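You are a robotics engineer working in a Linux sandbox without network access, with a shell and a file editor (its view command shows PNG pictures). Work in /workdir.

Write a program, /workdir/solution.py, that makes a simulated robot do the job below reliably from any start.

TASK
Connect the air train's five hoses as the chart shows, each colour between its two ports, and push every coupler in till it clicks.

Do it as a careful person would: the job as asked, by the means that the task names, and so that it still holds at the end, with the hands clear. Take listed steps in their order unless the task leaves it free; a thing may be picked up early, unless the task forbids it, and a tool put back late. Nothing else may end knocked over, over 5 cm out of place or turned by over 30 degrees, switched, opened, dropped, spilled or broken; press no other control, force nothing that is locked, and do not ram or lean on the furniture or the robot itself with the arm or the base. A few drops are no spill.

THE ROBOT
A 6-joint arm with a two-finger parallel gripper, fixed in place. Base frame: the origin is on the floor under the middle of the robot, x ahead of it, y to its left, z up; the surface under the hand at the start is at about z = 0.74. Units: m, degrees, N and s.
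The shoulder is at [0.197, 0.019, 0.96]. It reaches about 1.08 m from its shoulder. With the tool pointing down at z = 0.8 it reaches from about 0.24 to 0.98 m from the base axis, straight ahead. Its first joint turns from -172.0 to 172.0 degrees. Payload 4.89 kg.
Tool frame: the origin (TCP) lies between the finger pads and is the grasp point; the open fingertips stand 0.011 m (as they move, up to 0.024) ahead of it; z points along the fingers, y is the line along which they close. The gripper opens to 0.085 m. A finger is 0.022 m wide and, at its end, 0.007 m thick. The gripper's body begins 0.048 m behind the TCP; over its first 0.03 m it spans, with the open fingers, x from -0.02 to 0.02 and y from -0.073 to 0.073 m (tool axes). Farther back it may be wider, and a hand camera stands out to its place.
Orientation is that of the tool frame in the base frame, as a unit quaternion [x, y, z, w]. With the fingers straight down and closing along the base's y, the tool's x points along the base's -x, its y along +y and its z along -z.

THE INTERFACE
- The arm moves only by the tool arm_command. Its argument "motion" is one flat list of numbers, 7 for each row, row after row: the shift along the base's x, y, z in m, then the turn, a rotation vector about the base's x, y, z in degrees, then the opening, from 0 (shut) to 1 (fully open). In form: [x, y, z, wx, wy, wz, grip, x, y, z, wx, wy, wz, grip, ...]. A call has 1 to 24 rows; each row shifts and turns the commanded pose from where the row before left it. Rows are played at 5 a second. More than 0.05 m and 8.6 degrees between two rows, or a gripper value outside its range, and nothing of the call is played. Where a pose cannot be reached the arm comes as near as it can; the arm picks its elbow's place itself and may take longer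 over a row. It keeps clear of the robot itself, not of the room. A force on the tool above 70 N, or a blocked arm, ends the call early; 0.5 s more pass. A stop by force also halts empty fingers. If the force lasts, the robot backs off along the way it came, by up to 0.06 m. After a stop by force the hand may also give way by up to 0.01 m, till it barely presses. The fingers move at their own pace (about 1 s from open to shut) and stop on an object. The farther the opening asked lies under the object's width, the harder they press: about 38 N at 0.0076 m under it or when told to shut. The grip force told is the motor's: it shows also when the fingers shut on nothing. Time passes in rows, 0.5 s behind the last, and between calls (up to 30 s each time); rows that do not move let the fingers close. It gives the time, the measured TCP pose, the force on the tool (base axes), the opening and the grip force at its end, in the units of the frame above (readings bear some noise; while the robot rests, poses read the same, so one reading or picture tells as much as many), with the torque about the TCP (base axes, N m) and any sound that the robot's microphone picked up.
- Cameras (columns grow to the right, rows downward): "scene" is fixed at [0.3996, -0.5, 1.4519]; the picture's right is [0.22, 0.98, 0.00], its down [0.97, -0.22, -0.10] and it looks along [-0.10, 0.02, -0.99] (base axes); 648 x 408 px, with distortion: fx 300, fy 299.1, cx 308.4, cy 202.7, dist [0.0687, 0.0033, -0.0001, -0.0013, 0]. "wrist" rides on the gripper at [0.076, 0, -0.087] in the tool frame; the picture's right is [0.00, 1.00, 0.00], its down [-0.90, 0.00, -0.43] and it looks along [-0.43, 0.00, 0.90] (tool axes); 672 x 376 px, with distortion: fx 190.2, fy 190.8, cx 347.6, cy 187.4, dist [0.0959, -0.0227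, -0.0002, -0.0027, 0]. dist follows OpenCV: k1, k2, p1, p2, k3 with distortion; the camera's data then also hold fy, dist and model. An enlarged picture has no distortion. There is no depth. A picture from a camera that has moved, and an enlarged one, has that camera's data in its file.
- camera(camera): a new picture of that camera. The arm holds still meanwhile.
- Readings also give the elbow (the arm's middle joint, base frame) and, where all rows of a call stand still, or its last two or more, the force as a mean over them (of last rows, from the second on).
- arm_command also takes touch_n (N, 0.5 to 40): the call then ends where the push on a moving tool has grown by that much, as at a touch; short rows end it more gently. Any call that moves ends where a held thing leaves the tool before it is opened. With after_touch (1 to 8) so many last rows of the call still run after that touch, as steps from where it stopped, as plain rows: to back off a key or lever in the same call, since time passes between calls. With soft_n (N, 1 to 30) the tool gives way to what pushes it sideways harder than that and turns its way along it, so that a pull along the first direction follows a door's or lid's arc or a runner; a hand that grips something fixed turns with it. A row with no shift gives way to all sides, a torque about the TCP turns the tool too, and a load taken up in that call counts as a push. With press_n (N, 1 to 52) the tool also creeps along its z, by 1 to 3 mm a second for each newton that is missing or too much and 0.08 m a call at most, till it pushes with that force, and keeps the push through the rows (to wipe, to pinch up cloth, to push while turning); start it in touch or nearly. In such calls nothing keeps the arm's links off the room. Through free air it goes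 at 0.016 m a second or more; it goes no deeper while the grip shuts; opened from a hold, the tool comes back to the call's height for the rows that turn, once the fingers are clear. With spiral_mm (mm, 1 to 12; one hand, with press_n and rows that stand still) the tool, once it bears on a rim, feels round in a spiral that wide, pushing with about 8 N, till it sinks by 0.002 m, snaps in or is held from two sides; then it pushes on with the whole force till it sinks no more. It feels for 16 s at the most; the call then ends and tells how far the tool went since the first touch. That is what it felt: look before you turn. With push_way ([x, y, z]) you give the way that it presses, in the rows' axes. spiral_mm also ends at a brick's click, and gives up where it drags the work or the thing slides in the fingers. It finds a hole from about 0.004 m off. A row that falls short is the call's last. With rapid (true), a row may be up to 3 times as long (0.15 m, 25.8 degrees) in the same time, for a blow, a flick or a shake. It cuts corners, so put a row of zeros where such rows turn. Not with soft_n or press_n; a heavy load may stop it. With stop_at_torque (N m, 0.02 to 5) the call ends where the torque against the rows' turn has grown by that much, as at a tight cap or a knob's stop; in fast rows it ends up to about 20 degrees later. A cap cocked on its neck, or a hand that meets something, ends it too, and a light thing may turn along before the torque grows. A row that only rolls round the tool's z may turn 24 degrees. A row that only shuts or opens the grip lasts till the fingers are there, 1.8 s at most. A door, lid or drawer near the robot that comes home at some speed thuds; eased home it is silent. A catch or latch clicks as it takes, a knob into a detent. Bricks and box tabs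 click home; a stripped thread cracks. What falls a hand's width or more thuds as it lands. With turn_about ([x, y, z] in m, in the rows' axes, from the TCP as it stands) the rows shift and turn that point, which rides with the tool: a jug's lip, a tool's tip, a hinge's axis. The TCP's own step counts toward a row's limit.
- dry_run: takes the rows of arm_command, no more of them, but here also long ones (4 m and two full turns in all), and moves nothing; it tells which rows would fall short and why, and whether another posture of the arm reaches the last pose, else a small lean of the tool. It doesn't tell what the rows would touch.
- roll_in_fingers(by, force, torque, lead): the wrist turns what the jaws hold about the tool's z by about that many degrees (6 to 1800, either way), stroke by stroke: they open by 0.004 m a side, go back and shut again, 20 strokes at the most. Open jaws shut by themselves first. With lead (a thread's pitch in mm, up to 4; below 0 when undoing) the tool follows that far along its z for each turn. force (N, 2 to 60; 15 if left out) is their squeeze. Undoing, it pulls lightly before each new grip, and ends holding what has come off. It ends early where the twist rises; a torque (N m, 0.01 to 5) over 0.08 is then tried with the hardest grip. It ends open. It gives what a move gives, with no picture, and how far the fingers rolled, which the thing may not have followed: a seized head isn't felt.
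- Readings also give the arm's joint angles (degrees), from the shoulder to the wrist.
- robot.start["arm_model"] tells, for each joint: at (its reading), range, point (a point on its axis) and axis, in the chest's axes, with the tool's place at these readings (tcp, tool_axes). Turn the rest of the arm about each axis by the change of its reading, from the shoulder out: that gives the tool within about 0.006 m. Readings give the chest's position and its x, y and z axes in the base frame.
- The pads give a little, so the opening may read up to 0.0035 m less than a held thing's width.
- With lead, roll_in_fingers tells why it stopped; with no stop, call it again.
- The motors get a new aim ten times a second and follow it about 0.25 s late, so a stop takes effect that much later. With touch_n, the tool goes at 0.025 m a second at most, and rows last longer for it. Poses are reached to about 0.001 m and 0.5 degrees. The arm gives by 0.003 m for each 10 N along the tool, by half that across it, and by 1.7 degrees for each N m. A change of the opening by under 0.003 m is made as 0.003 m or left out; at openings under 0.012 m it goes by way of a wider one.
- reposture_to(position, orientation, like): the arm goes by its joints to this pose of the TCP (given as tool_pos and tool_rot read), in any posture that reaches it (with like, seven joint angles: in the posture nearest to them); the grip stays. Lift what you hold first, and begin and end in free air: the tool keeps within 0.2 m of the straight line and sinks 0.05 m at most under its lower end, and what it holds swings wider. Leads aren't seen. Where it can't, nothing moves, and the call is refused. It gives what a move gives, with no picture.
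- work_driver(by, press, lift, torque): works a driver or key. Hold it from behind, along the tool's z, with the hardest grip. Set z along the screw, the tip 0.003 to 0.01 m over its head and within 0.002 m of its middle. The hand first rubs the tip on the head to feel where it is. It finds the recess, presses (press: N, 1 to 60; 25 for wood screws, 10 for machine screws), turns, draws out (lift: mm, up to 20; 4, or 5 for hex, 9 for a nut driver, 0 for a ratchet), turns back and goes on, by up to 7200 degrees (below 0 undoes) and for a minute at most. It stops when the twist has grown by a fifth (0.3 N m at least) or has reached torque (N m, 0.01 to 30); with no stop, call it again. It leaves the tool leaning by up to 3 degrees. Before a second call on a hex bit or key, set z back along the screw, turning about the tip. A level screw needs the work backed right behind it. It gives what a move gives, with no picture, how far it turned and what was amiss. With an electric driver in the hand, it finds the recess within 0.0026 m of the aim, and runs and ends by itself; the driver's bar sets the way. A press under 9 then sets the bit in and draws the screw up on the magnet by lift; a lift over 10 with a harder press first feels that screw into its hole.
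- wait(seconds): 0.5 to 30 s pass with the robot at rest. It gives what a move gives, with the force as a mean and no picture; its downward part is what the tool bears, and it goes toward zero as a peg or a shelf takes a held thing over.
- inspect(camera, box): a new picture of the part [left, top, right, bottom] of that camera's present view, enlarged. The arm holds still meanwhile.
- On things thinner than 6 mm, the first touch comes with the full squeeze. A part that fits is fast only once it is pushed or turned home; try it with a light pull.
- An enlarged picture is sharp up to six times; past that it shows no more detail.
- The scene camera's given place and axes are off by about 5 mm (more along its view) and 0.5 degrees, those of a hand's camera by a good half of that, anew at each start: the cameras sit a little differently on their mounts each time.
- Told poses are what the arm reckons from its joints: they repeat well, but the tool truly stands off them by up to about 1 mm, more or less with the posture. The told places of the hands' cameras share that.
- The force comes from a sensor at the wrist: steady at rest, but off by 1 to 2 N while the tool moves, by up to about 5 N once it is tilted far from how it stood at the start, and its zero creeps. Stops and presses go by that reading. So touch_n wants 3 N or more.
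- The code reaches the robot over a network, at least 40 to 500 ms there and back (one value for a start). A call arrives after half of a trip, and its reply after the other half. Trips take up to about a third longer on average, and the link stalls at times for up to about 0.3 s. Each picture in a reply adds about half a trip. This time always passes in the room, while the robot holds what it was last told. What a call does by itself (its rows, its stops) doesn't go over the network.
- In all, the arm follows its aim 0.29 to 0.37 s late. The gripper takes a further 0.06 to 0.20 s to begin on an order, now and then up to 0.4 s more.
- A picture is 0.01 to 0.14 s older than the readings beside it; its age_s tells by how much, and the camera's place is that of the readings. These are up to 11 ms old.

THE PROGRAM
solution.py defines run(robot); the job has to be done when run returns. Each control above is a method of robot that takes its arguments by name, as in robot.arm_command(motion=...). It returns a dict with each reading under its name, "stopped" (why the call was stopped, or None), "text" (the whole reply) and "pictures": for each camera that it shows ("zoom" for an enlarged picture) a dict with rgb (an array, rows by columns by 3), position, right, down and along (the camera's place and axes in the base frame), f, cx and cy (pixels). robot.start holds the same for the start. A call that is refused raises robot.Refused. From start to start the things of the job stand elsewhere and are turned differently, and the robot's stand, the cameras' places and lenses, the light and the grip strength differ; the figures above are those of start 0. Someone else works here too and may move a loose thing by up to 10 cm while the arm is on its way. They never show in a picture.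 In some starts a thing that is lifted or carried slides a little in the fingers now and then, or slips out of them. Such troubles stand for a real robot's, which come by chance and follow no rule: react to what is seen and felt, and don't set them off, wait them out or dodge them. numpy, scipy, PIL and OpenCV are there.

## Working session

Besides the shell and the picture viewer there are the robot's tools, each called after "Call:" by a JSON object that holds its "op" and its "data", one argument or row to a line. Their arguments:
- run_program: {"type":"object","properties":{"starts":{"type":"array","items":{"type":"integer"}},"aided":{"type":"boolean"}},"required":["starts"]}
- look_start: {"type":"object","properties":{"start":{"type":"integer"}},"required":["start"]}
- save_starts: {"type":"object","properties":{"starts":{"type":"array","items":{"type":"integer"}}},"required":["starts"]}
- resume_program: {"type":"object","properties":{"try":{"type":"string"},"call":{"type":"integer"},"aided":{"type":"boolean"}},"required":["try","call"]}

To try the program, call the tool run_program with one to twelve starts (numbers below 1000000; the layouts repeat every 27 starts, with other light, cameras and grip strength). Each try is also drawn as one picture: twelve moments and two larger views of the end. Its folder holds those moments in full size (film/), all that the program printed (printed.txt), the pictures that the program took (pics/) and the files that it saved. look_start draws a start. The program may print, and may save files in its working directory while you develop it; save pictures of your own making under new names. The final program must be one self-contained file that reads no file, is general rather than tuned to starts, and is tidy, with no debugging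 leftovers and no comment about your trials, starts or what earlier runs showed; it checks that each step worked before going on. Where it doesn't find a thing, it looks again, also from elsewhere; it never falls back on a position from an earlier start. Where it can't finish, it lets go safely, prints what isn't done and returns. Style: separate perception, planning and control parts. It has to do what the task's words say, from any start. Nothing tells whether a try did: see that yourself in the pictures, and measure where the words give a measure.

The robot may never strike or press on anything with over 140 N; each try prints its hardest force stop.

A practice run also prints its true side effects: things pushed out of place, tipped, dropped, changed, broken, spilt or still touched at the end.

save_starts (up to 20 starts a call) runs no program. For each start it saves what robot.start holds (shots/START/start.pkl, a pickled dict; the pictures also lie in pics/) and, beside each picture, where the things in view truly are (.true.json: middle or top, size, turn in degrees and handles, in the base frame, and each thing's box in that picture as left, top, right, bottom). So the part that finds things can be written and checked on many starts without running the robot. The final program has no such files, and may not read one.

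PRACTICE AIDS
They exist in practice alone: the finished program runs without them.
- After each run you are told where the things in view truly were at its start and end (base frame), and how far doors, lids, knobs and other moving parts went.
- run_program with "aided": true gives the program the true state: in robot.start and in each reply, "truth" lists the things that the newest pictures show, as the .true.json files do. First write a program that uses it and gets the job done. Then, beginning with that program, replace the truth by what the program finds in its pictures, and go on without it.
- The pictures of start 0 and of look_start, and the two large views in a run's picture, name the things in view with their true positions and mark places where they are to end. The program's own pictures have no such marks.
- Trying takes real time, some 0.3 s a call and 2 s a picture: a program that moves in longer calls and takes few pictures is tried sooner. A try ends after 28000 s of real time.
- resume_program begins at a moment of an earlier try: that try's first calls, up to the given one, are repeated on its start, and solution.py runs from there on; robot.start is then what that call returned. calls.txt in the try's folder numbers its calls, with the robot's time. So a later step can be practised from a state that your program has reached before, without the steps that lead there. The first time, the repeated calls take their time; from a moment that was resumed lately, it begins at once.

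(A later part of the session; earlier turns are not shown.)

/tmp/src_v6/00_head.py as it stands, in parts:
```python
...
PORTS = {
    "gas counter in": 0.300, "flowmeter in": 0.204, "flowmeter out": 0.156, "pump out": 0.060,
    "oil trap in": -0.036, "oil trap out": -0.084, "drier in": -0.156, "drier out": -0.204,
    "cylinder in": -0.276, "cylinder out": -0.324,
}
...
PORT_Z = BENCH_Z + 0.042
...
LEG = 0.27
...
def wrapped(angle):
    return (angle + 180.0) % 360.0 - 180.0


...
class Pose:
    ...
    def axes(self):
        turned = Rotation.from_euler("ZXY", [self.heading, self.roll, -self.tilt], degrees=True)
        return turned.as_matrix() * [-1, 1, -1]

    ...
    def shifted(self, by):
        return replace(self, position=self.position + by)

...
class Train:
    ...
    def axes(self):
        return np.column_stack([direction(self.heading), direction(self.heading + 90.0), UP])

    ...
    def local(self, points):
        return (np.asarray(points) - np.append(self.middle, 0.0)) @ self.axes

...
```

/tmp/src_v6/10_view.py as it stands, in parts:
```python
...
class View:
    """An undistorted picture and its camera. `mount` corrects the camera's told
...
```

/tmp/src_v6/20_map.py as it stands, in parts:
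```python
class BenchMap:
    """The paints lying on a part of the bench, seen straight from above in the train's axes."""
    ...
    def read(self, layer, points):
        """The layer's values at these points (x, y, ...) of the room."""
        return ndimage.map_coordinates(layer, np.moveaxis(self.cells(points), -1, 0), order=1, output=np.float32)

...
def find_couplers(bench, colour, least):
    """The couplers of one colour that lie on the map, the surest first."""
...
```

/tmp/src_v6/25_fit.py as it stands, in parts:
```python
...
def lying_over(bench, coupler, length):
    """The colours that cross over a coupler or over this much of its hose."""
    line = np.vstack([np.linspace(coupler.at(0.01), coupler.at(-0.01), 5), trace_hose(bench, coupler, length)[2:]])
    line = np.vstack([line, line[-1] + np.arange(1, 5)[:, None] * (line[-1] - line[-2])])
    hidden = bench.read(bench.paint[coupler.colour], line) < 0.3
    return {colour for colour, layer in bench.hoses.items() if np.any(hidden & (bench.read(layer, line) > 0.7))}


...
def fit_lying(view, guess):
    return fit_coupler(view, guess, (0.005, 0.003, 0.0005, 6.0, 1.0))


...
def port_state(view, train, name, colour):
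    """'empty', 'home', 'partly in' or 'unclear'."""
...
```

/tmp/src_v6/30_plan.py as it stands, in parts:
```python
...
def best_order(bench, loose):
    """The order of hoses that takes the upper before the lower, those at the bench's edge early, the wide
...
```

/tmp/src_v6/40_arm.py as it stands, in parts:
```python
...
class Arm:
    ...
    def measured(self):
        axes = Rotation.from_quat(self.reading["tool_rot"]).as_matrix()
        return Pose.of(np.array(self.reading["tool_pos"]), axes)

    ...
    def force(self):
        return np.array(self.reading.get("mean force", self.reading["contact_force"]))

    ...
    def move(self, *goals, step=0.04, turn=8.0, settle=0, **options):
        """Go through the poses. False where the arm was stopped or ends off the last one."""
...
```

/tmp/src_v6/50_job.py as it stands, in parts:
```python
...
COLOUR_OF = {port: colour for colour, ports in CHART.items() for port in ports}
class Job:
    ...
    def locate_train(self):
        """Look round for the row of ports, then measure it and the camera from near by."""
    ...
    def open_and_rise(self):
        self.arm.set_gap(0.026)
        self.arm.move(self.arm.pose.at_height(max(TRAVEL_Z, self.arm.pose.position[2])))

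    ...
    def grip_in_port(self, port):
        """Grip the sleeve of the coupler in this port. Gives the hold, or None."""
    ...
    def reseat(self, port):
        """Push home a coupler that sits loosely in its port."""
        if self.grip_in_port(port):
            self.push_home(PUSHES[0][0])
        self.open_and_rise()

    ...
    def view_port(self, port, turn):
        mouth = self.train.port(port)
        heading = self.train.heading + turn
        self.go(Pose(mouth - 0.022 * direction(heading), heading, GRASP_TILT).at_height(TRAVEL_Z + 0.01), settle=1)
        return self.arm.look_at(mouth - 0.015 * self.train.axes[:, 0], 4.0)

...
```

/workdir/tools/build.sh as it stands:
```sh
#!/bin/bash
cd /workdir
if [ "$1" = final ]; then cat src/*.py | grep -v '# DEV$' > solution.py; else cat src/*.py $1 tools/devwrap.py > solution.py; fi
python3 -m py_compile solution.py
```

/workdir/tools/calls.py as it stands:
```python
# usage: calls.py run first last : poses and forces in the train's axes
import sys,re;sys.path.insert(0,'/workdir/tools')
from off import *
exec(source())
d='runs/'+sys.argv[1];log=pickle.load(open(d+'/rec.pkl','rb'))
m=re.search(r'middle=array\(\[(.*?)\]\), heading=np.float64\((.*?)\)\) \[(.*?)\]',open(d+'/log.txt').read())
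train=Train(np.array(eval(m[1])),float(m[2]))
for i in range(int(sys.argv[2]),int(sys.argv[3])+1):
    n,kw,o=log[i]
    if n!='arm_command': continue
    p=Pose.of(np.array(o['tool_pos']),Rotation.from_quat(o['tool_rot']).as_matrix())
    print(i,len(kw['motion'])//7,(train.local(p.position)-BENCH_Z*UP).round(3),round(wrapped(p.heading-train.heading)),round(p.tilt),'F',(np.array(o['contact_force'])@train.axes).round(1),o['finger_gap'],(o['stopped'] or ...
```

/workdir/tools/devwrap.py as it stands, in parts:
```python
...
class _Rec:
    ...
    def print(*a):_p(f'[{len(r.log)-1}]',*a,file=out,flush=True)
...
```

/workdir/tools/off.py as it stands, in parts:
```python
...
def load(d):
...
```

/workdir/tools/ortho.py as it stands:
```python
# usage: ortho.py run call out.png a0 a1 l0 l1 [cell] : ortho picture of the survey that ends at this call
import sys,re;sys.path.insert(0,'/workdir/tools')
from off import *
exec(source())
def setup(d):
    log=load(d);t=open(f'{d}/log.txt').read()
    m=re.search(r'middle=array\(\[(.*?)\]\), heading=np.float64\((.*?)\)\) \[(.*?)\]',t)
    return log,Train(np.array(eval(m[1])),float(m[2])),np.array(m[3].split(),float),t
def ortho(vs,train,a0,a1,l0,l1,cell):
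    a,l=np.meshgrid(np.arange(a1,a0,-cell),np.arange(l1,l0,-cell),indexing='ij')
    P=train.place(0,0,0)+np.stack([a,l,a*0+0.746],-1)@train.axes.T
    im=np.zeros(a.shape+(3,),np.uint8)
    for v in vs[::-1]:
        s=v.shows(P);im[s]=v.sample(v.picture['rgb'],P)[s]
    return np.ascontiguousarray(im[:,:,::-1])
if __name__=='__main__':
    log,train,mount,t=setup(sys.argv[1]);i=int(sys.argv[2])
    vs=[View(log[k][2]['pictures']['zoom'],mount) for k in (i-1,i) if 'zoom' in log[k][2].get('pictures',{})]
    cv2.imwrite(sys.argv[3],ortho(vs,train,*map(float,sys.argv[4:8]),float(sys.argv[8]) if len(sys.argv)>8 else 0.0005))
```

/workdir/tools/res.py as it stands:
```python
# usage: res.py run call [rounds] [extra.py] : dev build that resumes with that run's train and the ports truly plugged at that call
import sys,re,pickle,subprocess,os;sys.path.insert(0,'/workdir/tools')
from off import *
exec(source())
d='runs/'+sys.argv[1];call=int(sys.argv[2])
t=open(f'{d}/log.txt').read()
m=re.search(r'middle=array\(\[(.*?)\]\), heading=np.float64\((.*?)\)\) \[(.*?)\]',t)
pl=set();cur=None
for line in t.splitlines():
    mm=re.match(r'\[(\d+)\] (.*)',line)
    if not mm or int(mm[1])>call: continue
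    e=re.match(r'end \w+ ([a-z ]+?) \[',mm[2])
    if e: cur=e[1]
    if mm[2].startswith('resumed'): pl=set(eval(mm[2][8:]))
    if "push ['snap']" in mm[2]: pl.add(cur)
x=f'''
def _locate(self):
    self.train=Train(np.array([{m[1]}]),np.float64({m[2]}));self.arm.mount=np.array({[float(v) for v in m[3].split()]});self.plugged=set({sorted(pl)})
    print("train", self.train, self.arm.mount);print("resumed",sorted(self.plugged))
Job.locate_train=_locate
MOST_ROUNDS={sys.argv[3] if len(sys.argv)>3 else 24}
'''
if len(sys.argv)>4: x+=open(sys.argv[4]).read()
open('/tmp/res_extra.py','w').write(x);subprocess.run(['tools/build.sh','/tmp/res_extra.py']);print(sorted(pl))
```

```bash
cd /workdir && cut -c1-170 runs/026_start29/log.txt; ls runs/026_start29
```

```text
[12] train Train(middle=array([ 0.5818, -0.5263]), heading=np.float64(-44.984933671364985)) [-0.0029  0.0037  0.003  -0.0003 -0.0007 -0.0018]
[15] end black gas counter in [-0.238  0.132] -83 0.92 rrbbggyykk
[17]    direct 0.85
[19]    short -0.1
[20]    under
[20]    aim [-0.1662  0.0892] 0.03
[28]    held [-3.5 -0.1 20. ] 12.7 was [-2.9  0.  19.8] 13.2 0.78
[30]    push ['snap'] [13.9  0.3  2.2] it sank and 
[35] end black oil trap out [-0.182  0.088] -68 0.93 rrbbggyyk
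[37]    direct 0.84
[39]    short -0.2
[40]    under
[45]    held [-4.1 -0.3 20. ] 12.2 was [-2.9  0.  19.7] 12.7 0.77
[47]    push ['snap'] [16.3  0.2  2.9] it sank and 
[52] end blue flowmeter in [-0.242 -0.154] 67 0.9 rrbbggyy
[54]    direct 0.77
[56]    short -0.2
[57]    under
[57]    aim [-0.1971 -0.0261] 0.01
[65]    held [-3.2 -0.2 19.8] 12.4 was [-1.8  0.  19.5] 13.0 0.71
[67]    push ['snap'] [13.6 -0.   2.4] it sank and 
[72] end blue drier out [-0.206 -0.024] -75 0.96 rrbggyy
[74]    direct 0.79
[76]    short -0.1
[77]    under
[82]    held [-2.3 -0.3 19.7] 13.1 was [-1.9  0.  19.6] 13.1 0.72
[84]    push ['snap'] [12.6  0.1  2.4] it sank and 
[89] end yellow oil trap in [-0.058 -0.22 ] 105 0.85 rrggyy
[91]    rake [-0.0362 -0.2704  0.7664]
[93]    short 0.1
[98] end green cylinder in [-0.1    0.012] -98 0.96 rrggyy
[100]    direct 0.82
[102]    short -0.3
[103]    under blue
[103]    aim [-0.2473 -0.0246] 0.07
[111]    held [-3.3 -0.6 19.8] 13.4 was [-2.9  0.  19.6] 13.2 0.7
[113]    push ['snap'] [13.3 -0.   2.7] it sank and 
[118] end green flowmeter out [-0.298 -0.042] 90 0.98 rrgyy
[120]    direct 0.8
[122]    short -0.4
[123]    under
[127]    held [-4.1 -0.5 19.9] 12.9 was [-2.5  0.  19.5] 12.8 0.69
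[129]    push ['snap'] [15.4 -0.1  2.8] it sank and 
[134] end yellow oil trap in [-0.124 -0.228] 120 0.97 rryy
[136]    draw to [-0.1721 -0.2521] 132
[136]    hose 3 [-0.1093 -0.2565  0.7641]
[138]    short 0.8
[147] end yellow cylinder out [-0.018 -0.206] 97 0.92 rryy
[149]    rake [-0.0463 -0.2392  0.7664]
[151]    short 0.3
[156] end yellow oil trap in [-0.166 -0.254] 127 0.99 rryy
[158]    direct 0.87
[160]    short -0.2
[161]    under
[161]    aim [-0.2301 -0.2814] 0.04
[169]    held [-4.8 -0.5 19.8] 14.8 was [-2.   0.  19.5] 12.5 0.92
[171]    push ['snap'] [13.6  0.3  4.1] it sank and 
[176] end yellow cylinder out [-0.238 -0.26 ] -75 0.96 rry
[178]    direct 0.88
[180]    short -0.2
[181]    under
[185]    held [-3.  -0.6 19.4] 15.8 was [-1.8  0.  19.6] 13.1 0.92
[187]    push ['snap'] [14.1  0.6  4.8] it sank and 
[192] end red drier in [-0.196  0.204] -120 0.98 rr
[194]    direct 0.82
[196]    short -0.1
[197]    under black
[197]    aim [-0.2648  0.1004] 0.19
[205]    held [-4.4 -0.3 20.2] 12.7 was [-2.5  0.  19.8] 13.0 0.67
[207]    push ['snap'] [14.4 -0.2  2.4] it sank and 
[212] end red pump out [-0.268  0.09 ] 82 0.98 r
[214]    direct 0.82
[216]    short 0.1
[217]    under
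[221]    held [-4.  -0.5 20.2] 13.6 was [-2.   0.  19.7] 13.0 0.67
[223]    push ['snap'] [15.6  0.6  3.6] it sank and 
[227]    port cylinder out -2.0 0.93
[229]    port cylinder in 0.5 0.74
[231]    port drier out -0.6 0.71
[233]    port drier in -1.0 0.73
[235]    port oil trap out -0.7 0.79
[237]    port oil trap in -2.1 0.93
[239]    port pump out -0.9 0.75
[241]    port flowmeter out -0.6 0.74
[243]    port flowmeter in -0.7 0.72
[245]    port gas counter in -1.0 0.78
[248] All five hoses are connected and clicked home.
[248] cpu 32.7
calls.txt
film
film.png
log.txt
pics
printed.txt
rec.pkl
solution.py
```

```bash
cd /workdir && cut -c1-170 runs/026_start27/log.txt | head -90; grep -h "port " runs/02[56]_*/log.txt | awk '{k=$3" "$4; if ($5 ~ /^[a-z]/) {k=k" "$5; v=$6} else v=$5; a[k]=a[k]" "v} END{for(k in a) print k":"a[k]}'
```

```text
[14] train Train(middle=array([ 0.5806, -0.4548]), heading=np.float64(-45.005519743871886)) [ 0.001  -0.0032 -0.0028  0.0005  0.0034  0.0025]
[17] end black gas counter in [-0.234  0.15 ] -82 0.91 rrbbggyykk
[19]    direct 0.84
[21]    short 0.8
[22]    under
[22]    aim [-0.2473  0.0486] 0.1
[30]    held [-0.4 -1.  19.4] 8.8 was [-2.3  0.  20.6] 13.1 0.75
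[32]    push ['snap'] [12.4  0.   2.2] it sank and 
[37] end black oil trap out [-0.25   0.056] -82 0.95 rrbbggyyk
[39]    direct 0.83
[41]    short -0.2
[42]    under
[45]    held [-2.2 -1.1 19.7] 12.6 was [-2.1  0.  19.6] 12.9 0.76
[47]    push ['snap'] [13.9 -0.2  2.8] it sank and 
[52] end yellow oil trap in [-0.08  -0.164] 75 0.99 rrbbggyy
[54]    direct 0.86
[56]    short -0.4
[57]    under
[57]    aim [-0.1128 -0.1974] 0.06
[65]    held [-4.8 -0.9 20.2] 12.9 was [-2.1  0.  19.5] 13.2 0.93
[67]    push ['snap'] [15.2  0.1  3.8] it sank and 
[72] end yellow cylinder out [-0.144 -0.216] -45 0.98 rrbbggy
[74]    direct 0.86
[76]    short 0.0
[77]    under
[81]    held [-1.5 -1.3 18.8] 18.4 was [-1.2  0.  19.7] 13.5 0.92
[83]    push ['snap'] [13.2 -0.6  4.3] it sank and 
[88] end green flowmeter out [-0.07   0.032] -75 0.96 rrbbgg
[90]    direct 0.81
[92]    short -0.3
[93]    under red black
[93]    aim [-0.1813 -0.0649] 0.12
[101]    held [-0.7 -1.2 19.3] 13.3 was [-1.4  0.  19.4] 13.2 0.71
[103]    push [] [ 5.8 -1.6  5.3] it sank and 
[106]    held [-0.7 -1.2 19.3] 13.1 was [-1.4  0.  19.4] 13.2 0.7
[108]    push ['snap'] [15.8 -0.1  4.8] it sank and 
[113] end green cylinder in [-0.212 -0.074] -60 0.95 rrbbg
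[115]    tight 0.82
[117]    short -0.2
[118]    under
[123]    held [-1.3 -0.9 19.4] 13.1 was [-1.6  0.  19.4] 13.1 0.68
[125]    push ['snap'] [14.  -0.4  3. ] it sank and 
[130] end blue drier out [-0.238 -0.088] 105 0.96 rbb
[132]    direct 0.77
[134]    short -0.2
[135]    under yellow
[135]    aim [-0.2473  0.0474] 0.08
[143]    held [-4.4 -1.2 20.2] 12.6 was [-2.6  0.  19.8] 12.8 0.66
[145]    push ['snap'] [17.5  0.6  3.4] it sank and 
[150] end blue flowmeter in [-0.244  0.032] 83 0.97 rb
[152]    direct 0.77
[154]    short -0.2
[155]    under
[159]    held [-2.9 -1.1 19.8] 12.8 was [-1.3  0.  19.4] 13.0 0.65
[161]    push ['snap'] [16.9 -0.4  2.3] it sank and 
[166] end red drier in [-0.21  -0.014] -135 0.84 r
[170]    no room
[170]    draw to [-0.2455  0.0299] -147
[172]    no room
[172] Trying again: there is no room to take the red hose.
[177] end red drier in [-0.208 -0.012] -135 0.84 r
[181]    no room
[181]    draw to [-0.2435  0.0319] -147
[183]    no room
[183] Trying again: there is no room to take the red hose.
[188] end red drier in [-0.208 -0.012] -135 0.83 r
[190]    draw to [-0.2435  0.0319] -147
[192]    no room
[194]    no room
[194] Trying again: there is no room to take the red hose.
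[197]    off 3.8 0.3 [-0.05 -0.28  0.38] [-53.0, 21.1, 0.0, 68.6, 77.0, 91.8, -7.6]
[200] end red drier in [-0.21  -0.012] -135 0.84 r
[204]    no room
[204]    draw to [-0.2455  0.0319] -147
[206]    no room
[206] Trying again: there is no room to take the red hose.
[211] end red drier in [-0.208 -0.012] -135 0.84 r
[215]    no room
[215]    draw to [-0.2435  0.0319] -147
[217]    no room
[217] Trying again: there is no room to take the red hose.
[222] end red drier in [-0.208 -0.012] -135 0.83 r
[224]    draw to [-0.2435  0.0319] -147
[226]    no room
[228]    no room
[228] Trying again: there is no room to take the red hose.
[233] end red drier in [-0.21  -0.012] -135 0.85 r
[237]    no room
[237]    draw to [-0.2455  0.0319] -147
[238]    off 3.5 0.5 [ 0.24 -0.28 -0.11] [-60.4, 3.9, 0.0, 123.3, 127.3, 89.6, 118.7]
drier out: -0.8 -0.5 -0.6 -0.4 -1.0 -0.9 -0.7 -0.3 -0.6 -0.6 -0.3 0.2 -0.4 -0.2 -0.2 -0.0 0.1
oil trap out: -0.5 -1.1 -0.4 -0.9 -1.4 -1.2 -1.0 0.0 -0.7 -0.9 -0.3 -0.2 -0.3 -0.4 -0.4 -0.8 -0.3
flowmeter in: -0.6 0.7 -0.6 -0.6 -0.5 -1.0 -0.3 -0.3 -0.7 -0.2 -0.4 1.0 0.0 0.1 0.2 0.0 -0.7
cylinder out: -1.6 -2.1 -1.8 -1.7 -2.5 -2.0 -2.0 -1.7 -2.0 -2.0 -1.9 -2.1 -1.2 -2.2 -1.6 -1.4 -1.3
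oil trap in: -2.0 -2.0 -1.6 -2.0 -2.1 -1.6 -2.1 -1.7 -2.1 -1.6 -2.0 -1.6 -1.7 -1.7 -1.5 -1.4 -1.9
drier in: -0.8 -1.0 -0.8 -0.7 -1.3 -0.9 -0.8 -0.7 -1.0 -0.6 -1.2 -0.8 -0.5 -0.8 0.4 -0.6 -0.6
flowmeter out: -0.7 -0.9 -0.7 -0.8 -0.6 -1.0 -0.8 -0.8 -0.6 -0.4 -0.9 -0.7 -0.5 -0.7 -0.1 -0.2 -1.1
pump out: -1.0 -1.1 -0.8 -0.9 -1.0 -1.3 -0.8 -0.7 -0.9 -0.4 -1.3 -1.0 -0.7 -0.9 -0.0 -0.5 -1.1
cylinder in: -0.8 -0.7 -0.5 -0.5 -1.1 -0.7 -0.6 -0.4 0.5 -0.7 -0.4 -0.5 -0.4 -0.8 -0.1 -0.3 -0.4
gas counter in: -0.6 -0.7 -0.8 -1.3 -0.8 -1.5 -0.8 -0.6 -1.0 -0.6 -0.3 0.3 -0.3 -0.6 -0.1 -0.1 -1.1
```

```bash
cd /workdir && cat tools/off.py; ls runs/026_start29/pics | tail -14; grep -l "flowmeter in 0.7\|flowmeter in 1.0\|drier in 0.4\|gas counter in 0.3" runs/02[56]_*/log.txt | while read f; do echo $f; grep "port " $f | awk '{printf "%s ", $(NF-1)}'; echo; done; grep -c pop runs/026_start29/calls.txt; python3 - <<'E'
import sys;sys.path.insert(0,'tools')
from off import *
for d in ['runs/026_start29']:
    log=load(d)
    print([(i,o.get('heard')) for i,(n,kw,o) in enumerate(log) if o.get('heard')])
E
```

```text
import pickle,glob,sys,os,cv2,numpy as np
sys.path.insert(0,'/workdir/tools');from mont import mont
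np.set_printoptions(precision=4,suppress=True,linewidth=200)
def source(): return ''.join(open(f).read() for f in sorted(glob.glob('/workdir/src/*.py')))
def load(d):
    log=pickle.load(open(f'{d}/rec.pkl','rb'))
    files=sorted(f for f in glob.glob(f'{d}/pics/*_zoom.png'))
    n=sum(1 for _,_,o in log if 'zoom' in o.get('pictures',{}))
    files=files[len(files)-n:];k=0
    for name,kw,o in log:
        for c,p in o.get('pictures',{}).items():
            if c=='zoom':p['rgb']=cv2.imread(files[k])[:,:,::-1].copy();p['file']=files[k];k+=1
            elif os.path.exists(f'{d}/pics/000_{c}.png'):p['rgb']=cv2.imread(f'{d}/pics/000_{c}.png')[:,:,::-1].copy()
    return log
def zooms(log): return [(i,o['pictures']['zoom']) for i,(n,kw,o) in enumerate(log) if 'zoom' in o.get('pictures',{})]
PAL={'red':(255,0,0),'yellow':(255,230,0),'green':(0,200,0),'blue':(0,60,255),'black':(0,0,0)}
def paint(maps):
    im=np.full(maps['red'].shape+(3,),255.)
    for k,c in PAL.items(): im+=maps[k][...,None]*(np.array(c)-255)
    return np.clip(im,0,255).astype(np.uint8)
276_zoom.json
276_zoom.png
278_zoom.json
278_zoom.png
280_zoom.json
280_zoom.png
282_zoom.json
282_zoom.png
284_zoom.json
284_zoom.png
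286_zoom.json
286_zoom.png
288_zoom.json
288_zoom.png
runs/025_start30/log.txt
-2.1 -0.7 -0.5 -1.0 -1.1 -2.0 -1.1 -0.9 0.7 -0.7 
runs/026_start33/log.txt
-2.1 -0.5 0.2 -0.8 -0.2 -1.6 -1.0 -0.7 1.0 0.3 
runs/026_start40/log.txt
-1.6 -0.1 -0.2 0.4 -0.4 -1.5 -0.0 -0.1 0.2 -0.1 
0
[(30, 'snap'), (47, 'snap'), (67, 'snap'), (84, 'snap'), (113, 'snap'), (129, 'snap'), (171, 'snap'), (187, 'snap'), (207, 'snap'), (223, 'snap')]
```

```bash
cd /workdir && python3 - <<'E'
import sys,re;sys.path.insert(0,'tools')
from off import *
ims=[]
for d,port in [('runs/026_start29','cylinder in'),('runs/026_start31','cylinder in'),('runs/026_start33','flowmeter in'),('runs/026_start31','flowmeter in')]:
    log=load(d);t=open(d+'/log.txt').read()
    m=re.search(r'\[(\d+)\]    port '+port+r' (\S+)',t);i=int(m[1]);print(d,port,m[2])
    ims.append(log[i][2]['pictures']['zoom']['rgb'][:,:,::-1])
print([x.shape for x in ims])
h=min(x.shape[0] for x in ims);w=min(x.shape[1] for x in ims)
ims=[x[:h,:w] for x in ims]
cv2.imwrite('/tmp/a.png',np.vstack([np.hstack(ims[:2]),np.hstack(ims[2:])]))
E
```

```text
runs/026_start29 cylinder in 0.5
runs/026_start31 cylinder in -0.7
runs/026_start33 flowmeter in 1.0
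runs/026_start31 flowmeter in -0.2
[(378, 672, 3), (378, 672, 3), (378, 672, 3), (378, 672, 3)]
```

View /tmp/a.png

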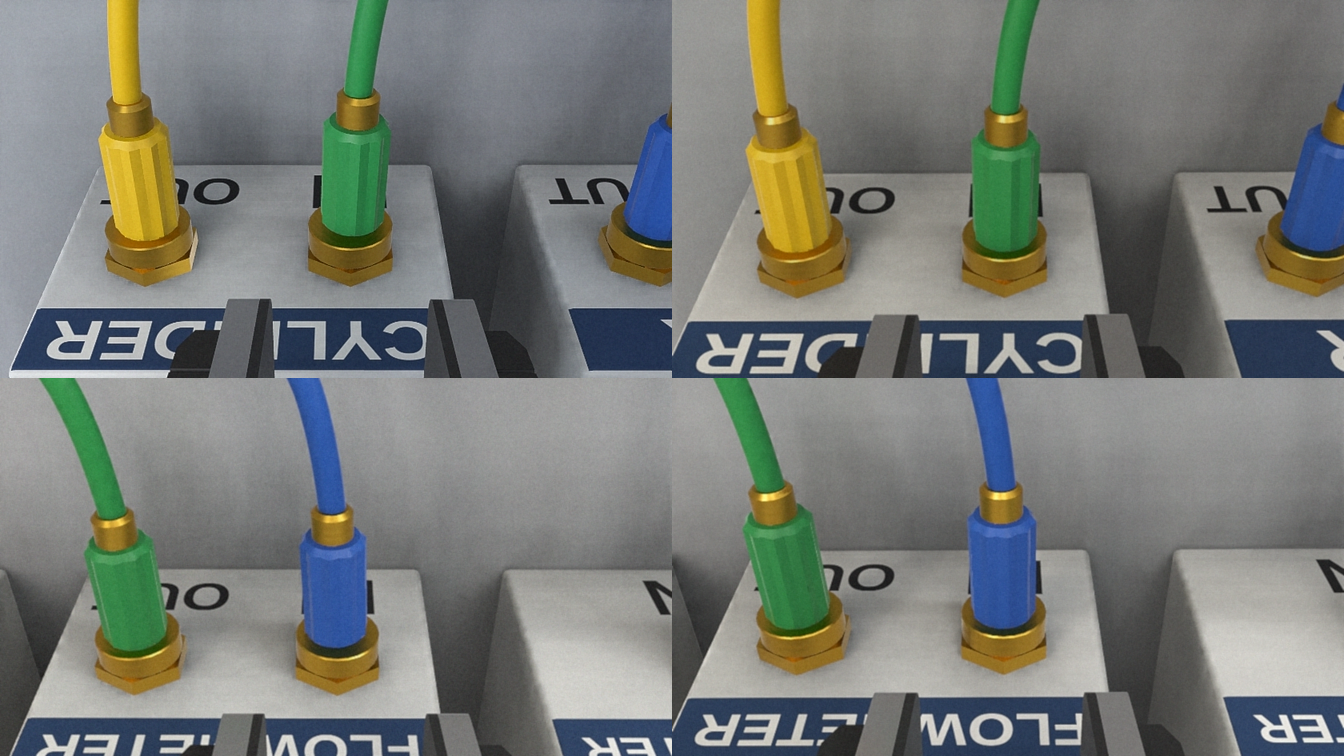

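```bash
cd /workdir && cat > /tmp/x1.py <<'E'
def _work(self):
    self.locate_train()
    arm=self.arm;ahead=self.train.axes[:,0]
    def tr(tag,port):
        v=self.view_port(port,0.0);port_state(v,self.train,port,COLOUR_OF[port])
        t=arm.robot.log[-1][2].get('truth')
        for x in t or []:
            p=x.get('middle') or x.get('top')
            if p is not None and np.linalg.norm(np.array(p)-self.train.port(port))<0.025: print(tag,x.get('name'),(self.train.local(p)-[0,PORTS[port],PORT_Z])*1e3, {k:v for k,v in x.items() if k not in('name','box','middle','size')})
    for port in ('cylinder in','drier out'):
        tr('before',port)
        self.grip_in_port(port);p0=arm.measured().position
        arm.move(arm.pose.shifted(-0.01*ahead),step=0.001,touch_n=3.5);print('pull',(arm.measured().position-p0)@ahead,arm.force@ahead,arm.sounds)
        self.open_and_rise();tr('pulled',port)
        self.reseat(port);tr('pushed',port)
Job.work=_work
E
python3 tools/res.py 026_start29 248 3 /tmp/x1.py
```

```text
['cylinder in', 'cylinder out', 'drier in', 'drier out', 'flowmeter in', 'flowmeter out', 'gas counter in', 'oil trap in', 'oil trap out', 'pump out']
```

Call:
{"op": "resume_program", "data": {
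  "try": "runs/026_start29",
  "call": 248,
  "aided": true
}}

```text
start 29: the program ran to its end; ended at 777 s after 40 calls; force stops 0; side effects: none; picture: runs/027_start29/film.png
truly, at the start (base frame, m): red hose middle [0.741, -0.227, 0.744]; red coupler middle [0.582, -0.244, 0.747], turned -78.0 degrees; red coupler middle [0.592, -0.284, 0.747], turned 105.0 degrees; blue hose middle [0.168, -0.536, 0.743]; blue coupler middle [0.308, -0.46, 0.747], turned -71.0 degrees; blue coupler middle [0.323, -0.499, 0.747], turned 111.0 degrees; green hose middle [0.654, -0.365, 0.744]; green coupler middle [0.518, -0.448, 0.747], turned 129.0 degrees; green coupler middle [0.544, -0.481, 0.747], turned -52.0 degrees; yellow hose middle [0.317, -0.776, 0.744]; yellow coupler middle [0.387, -0.634, 0.747], turned 167.0 degrees; yellow coupler middle [0.424, -0.656, 0.747], turned 153.0 degrees; black hose middle [0.577, -0.125, 0.744]; black coupler middle [0.47, -0.243, 0.747], turned 146.0 degrees; black coupler middle [0.505, -0.267, 0.747], turned -35.0 degrees
truly, at the end (base frame, m): red hose middle [0.433, -0.449, 0.761]; red coupler middle [0.465, -0.629, 0.782], turned -132.0 degrees; red coupler middle [0.618, -0.476, 0.782], turned -131.0 degrees; blue hose middle [0.495, -0.439, 0.761]; blue coupler middle [0.719, -0.375, 0.782], turned -142.0 degrees; blue coupler middle [0.431, -0.663, 0.782], turned -130.0 degrees; green hose middle [0.452, -0.49, 0.764]; green coupler middle [0.38, -0.714, 0.782], turned -139.0 degrees; green coupler middle [0.685, -0.409, 0.782], turned 44.0 degrees; yellow hose middle [0.352, -0.544, 0.761]; yellow coupler middle [0.55, -0.544, 0.782], turned 49.0 degrees; yellow coupler middle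 [0.346, -0.747, 0.782], turned 38.0 degrees; black hose middle [0.567, -0.358, 0.759]; black coupler middle [0.516, -0.578, 0.782], turned -121.0 degrees; black coupler middle [0.787, -0.307, 0.782], turned 29.0 degrees
[39] All five hoses are connected and clicked home.
[39] cpu 1.3
```

```bash
cd /workdir && cut -c1-250 runs/027_start29/log.txt
```

```text
[0] train Train(middle=array([ 0.5818, -0.5263]), heading=np.float64(-44.984933671364985)) [-0.0029  0.0037  0.003  -0.0003 -0.0007 -0.0018]
[0] resumed ['cylinder in', 'cylinder out', 'drier in', 'drier out', 'flowmeter in', 'flowmeter out', 'gas counter in', 'oil trap in', 'oil trap out', 'pump out']
[2]    port cylinder in 0.9 0.74
[6] pull -7.069208180349077e-05 -0.14108666167961137 []
[10]    port cylinder in 1.1 0.74
[14]    push [] [ 5.3 -0.1  1.8] it sank and 
[18]    port cylinder in -0.9 0.74
[20]    port drier out -0.6 0.72
[24] pull 0.0 -0.14116103716145784 []
[28]    port drier out -0.6 0.71
[32]    push [] [ 4.5 -0.4  1. ] it sank and 
[36]    port drier out -0.9 0.72
[39] All five hoses are connected and clicked home.
[39] cpu 1.3
```

```bash
cd /workdir && python3 tools/ortho.py runs/026_start27 166 /tmp/a.png -0.38 0.02 -0.4 0.4 0.0006; python3 tools/calls.py 026_start27 160 172
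```

```text
160 5 [-0.038  0.205  0.058] 0 17 F [-0.4  0.1 -1.1] 0.0149  
161 1 [-0.016  0.205  0.06 ] 0 8 F [-2.1  1.1 -0.5] 0.0149 stopped in row 1: it sank and bears again, or is h snap
162 1 [-0.017  0.205  0.06 ] 0 8 F [-1.   0.4 -0.3] 0.0264  
163 2 [-0.017  0.205  0.11 ] 0 8 F [-0.1  0.7 -0.8] 0.0264  
164 13 [-0.09  -0.     0.359] 0 -13 F [-0.2  0.8  0.8] 0.0264  
167 24 [-0.241 -0.046  0.165] -135 0 F [0.1 0.4 0.2] 0.0224  
169 7 [-0.175  0.015  0.165] -125 0 F [-0.7  0.4  0. ] 0.0224  
171 7 [-0.228 -0.031  0.165] -134 0 F [-0.1 -0.1  0.1] 0.0224  
```

View /tmp/a.png

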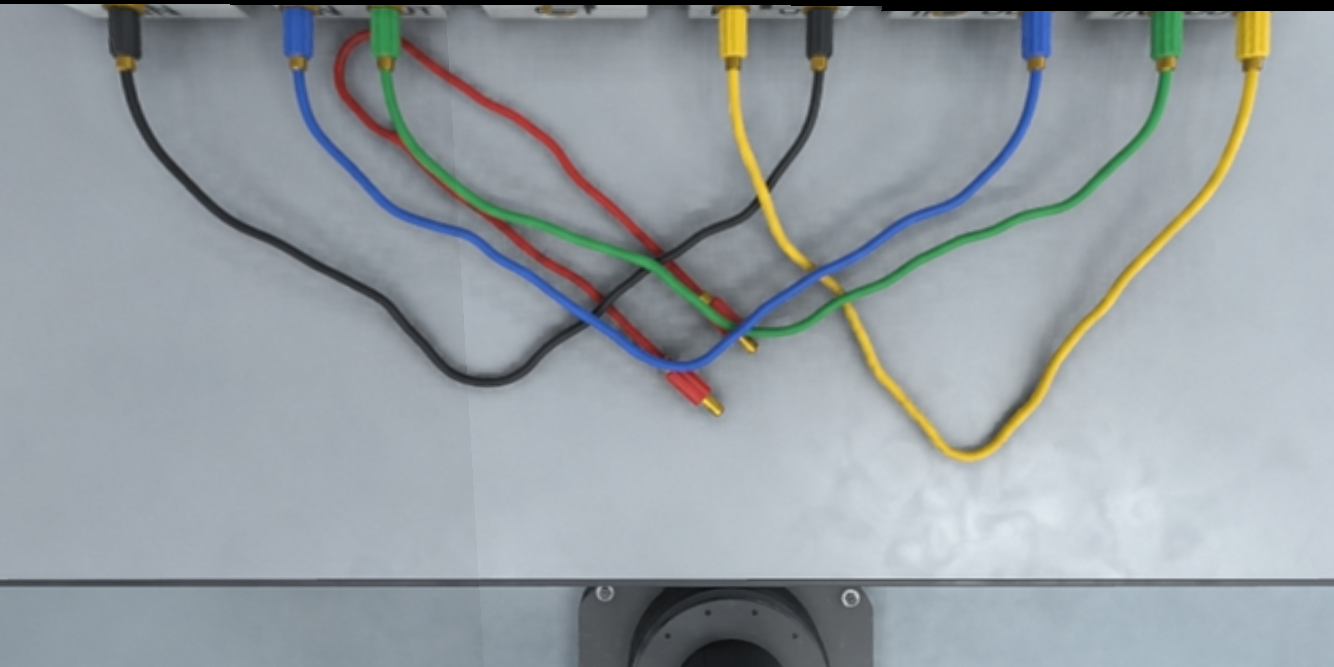

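```bash
cd /workdir && cat /tmp/ord.py | head -40; cat > /tmp/t1.py <<'E'
import sys;sys.path.insert(0,'/workdir/tools')
from ortho import *
log,train,mount,t=setup('runs/026_start27')
def survey(i):
    vs=[View(log[k][2]['pictures']['zoom'],mount) for k in (i-1,i)]
    return BenchMap(vs,train,(-0.38,0.01),(-0.58,0.58))
b=survey(88)
loose={c:find_couplers(b,c,0.55)[:2] for c in ('red','green','blue')}
for c,v in loose.items():
    for k in v: print(c,train.local(k.centre)[:2],wrapped(k.heading-train.heading),k.score,lying_over(b,k,LEG))
print(best_order(b,loose))
b=survey(166)
k=find_couplers(b,'red',0.3);print([(train.local(x.centre)[:2],round(x.score,2)) for x in k])
v=View(log[168][2]['pictures']['zoom'],mount)
f=fit_lying(v,k[0]);print(f,train.local(f.centre))
cv2.imwrite('/tmp/b.png',v.picture['rgb'][:,:,::-1])
E
python3 /tmp/t1.py; python3 tools/ortho.py runs/026_start27 88 /tmp/a.png -0.38 0.02 -0.4 0.4 0.0008; python3 -c "
import cv2,numpy as np
a=cv2.imread('/tmp/a.png');b=cv2.imread('/tmp/b.png');b=cv2.copyMakeBorder(b,0,0,0,a.shape[1]-b.shape[1],0);cv2.imwrite('/tmp/a.png',np.vstack([a,b]))"
```

```text
import sys,re;sys.path.insert(0,'/workdir/tools')
from off import *
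exec(source())
for d in sys.argv[1:]:
    log=load(d)
    t=open(f'{d}/log.txt').read()
    m=re.search(r'middle=array\(\[(.*?)\]\), heading=np.float64\((.*?)\)\) \[(.*?)\]',t)
    train=Train(np.array(eval(m[1])),float(m[2]));mount=np.array(m[3].split(),float)
    i=int(re.search(r'\[(\d+)\] end ',t)[1])
    bench=BenchMap([View(log[k][2]['pictures']['zoom'],mount) for k in (i-1,i)],train,(-0.38,0.01),(-0.58,0.58))
    loose={c:find_couplers(bench,c,0.55)[:2] for c in CHART}
    o=best_order(bench,loose)
    print(d,o,{c:round(min(train.local(k.at(-LEG))[0] for k in v),2) for c,v in loose.items() if c in('blue','black')})
    for c,p in first_ends(bench,loose[o[0]],set()):
        r,a=landing_aim(bench,c.colour,p);print('    ',p,train.local(c.centre)[:2].round(2),round(r,2),train.local(a)[:2].round(2),is_right_end(bench,c,loose[o[0]]),is_right_end(bench,c,[c]))
red [-0.19   0.016] -89.9944802561281 0.9280750155448914 {'black'}
red [-0.176  0.022] -89.9944802561281 0.8794950246810913 {'green', 'black'}
green [-0.104  0.018] -74.9944802561281 0.9741160869598389 {'black'}
green [-0.07   0.032] -74.9944802561281 0.9594801664352417 {'black'}
blue [-0.294 -0.108] 112.5055197438719 0.9815131425857544 set()
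blue [-0.236 -0.088] 105.0055197438719 0.9622963070869446 {'yellow', 'black'}
('green', 'red', 'blue')
[(array([-0.208, -0.012]), 0.84)]
Coupler(colour='red', centre=array([ 0.4246, -0.3155,  0.7474]), heading=np.float64(183.019078588232), pitch=np.float64(-0.02110401257755641), score=np.float64(0.49249268369308347)) [-0.2088 -0.0118  0.7474]
```

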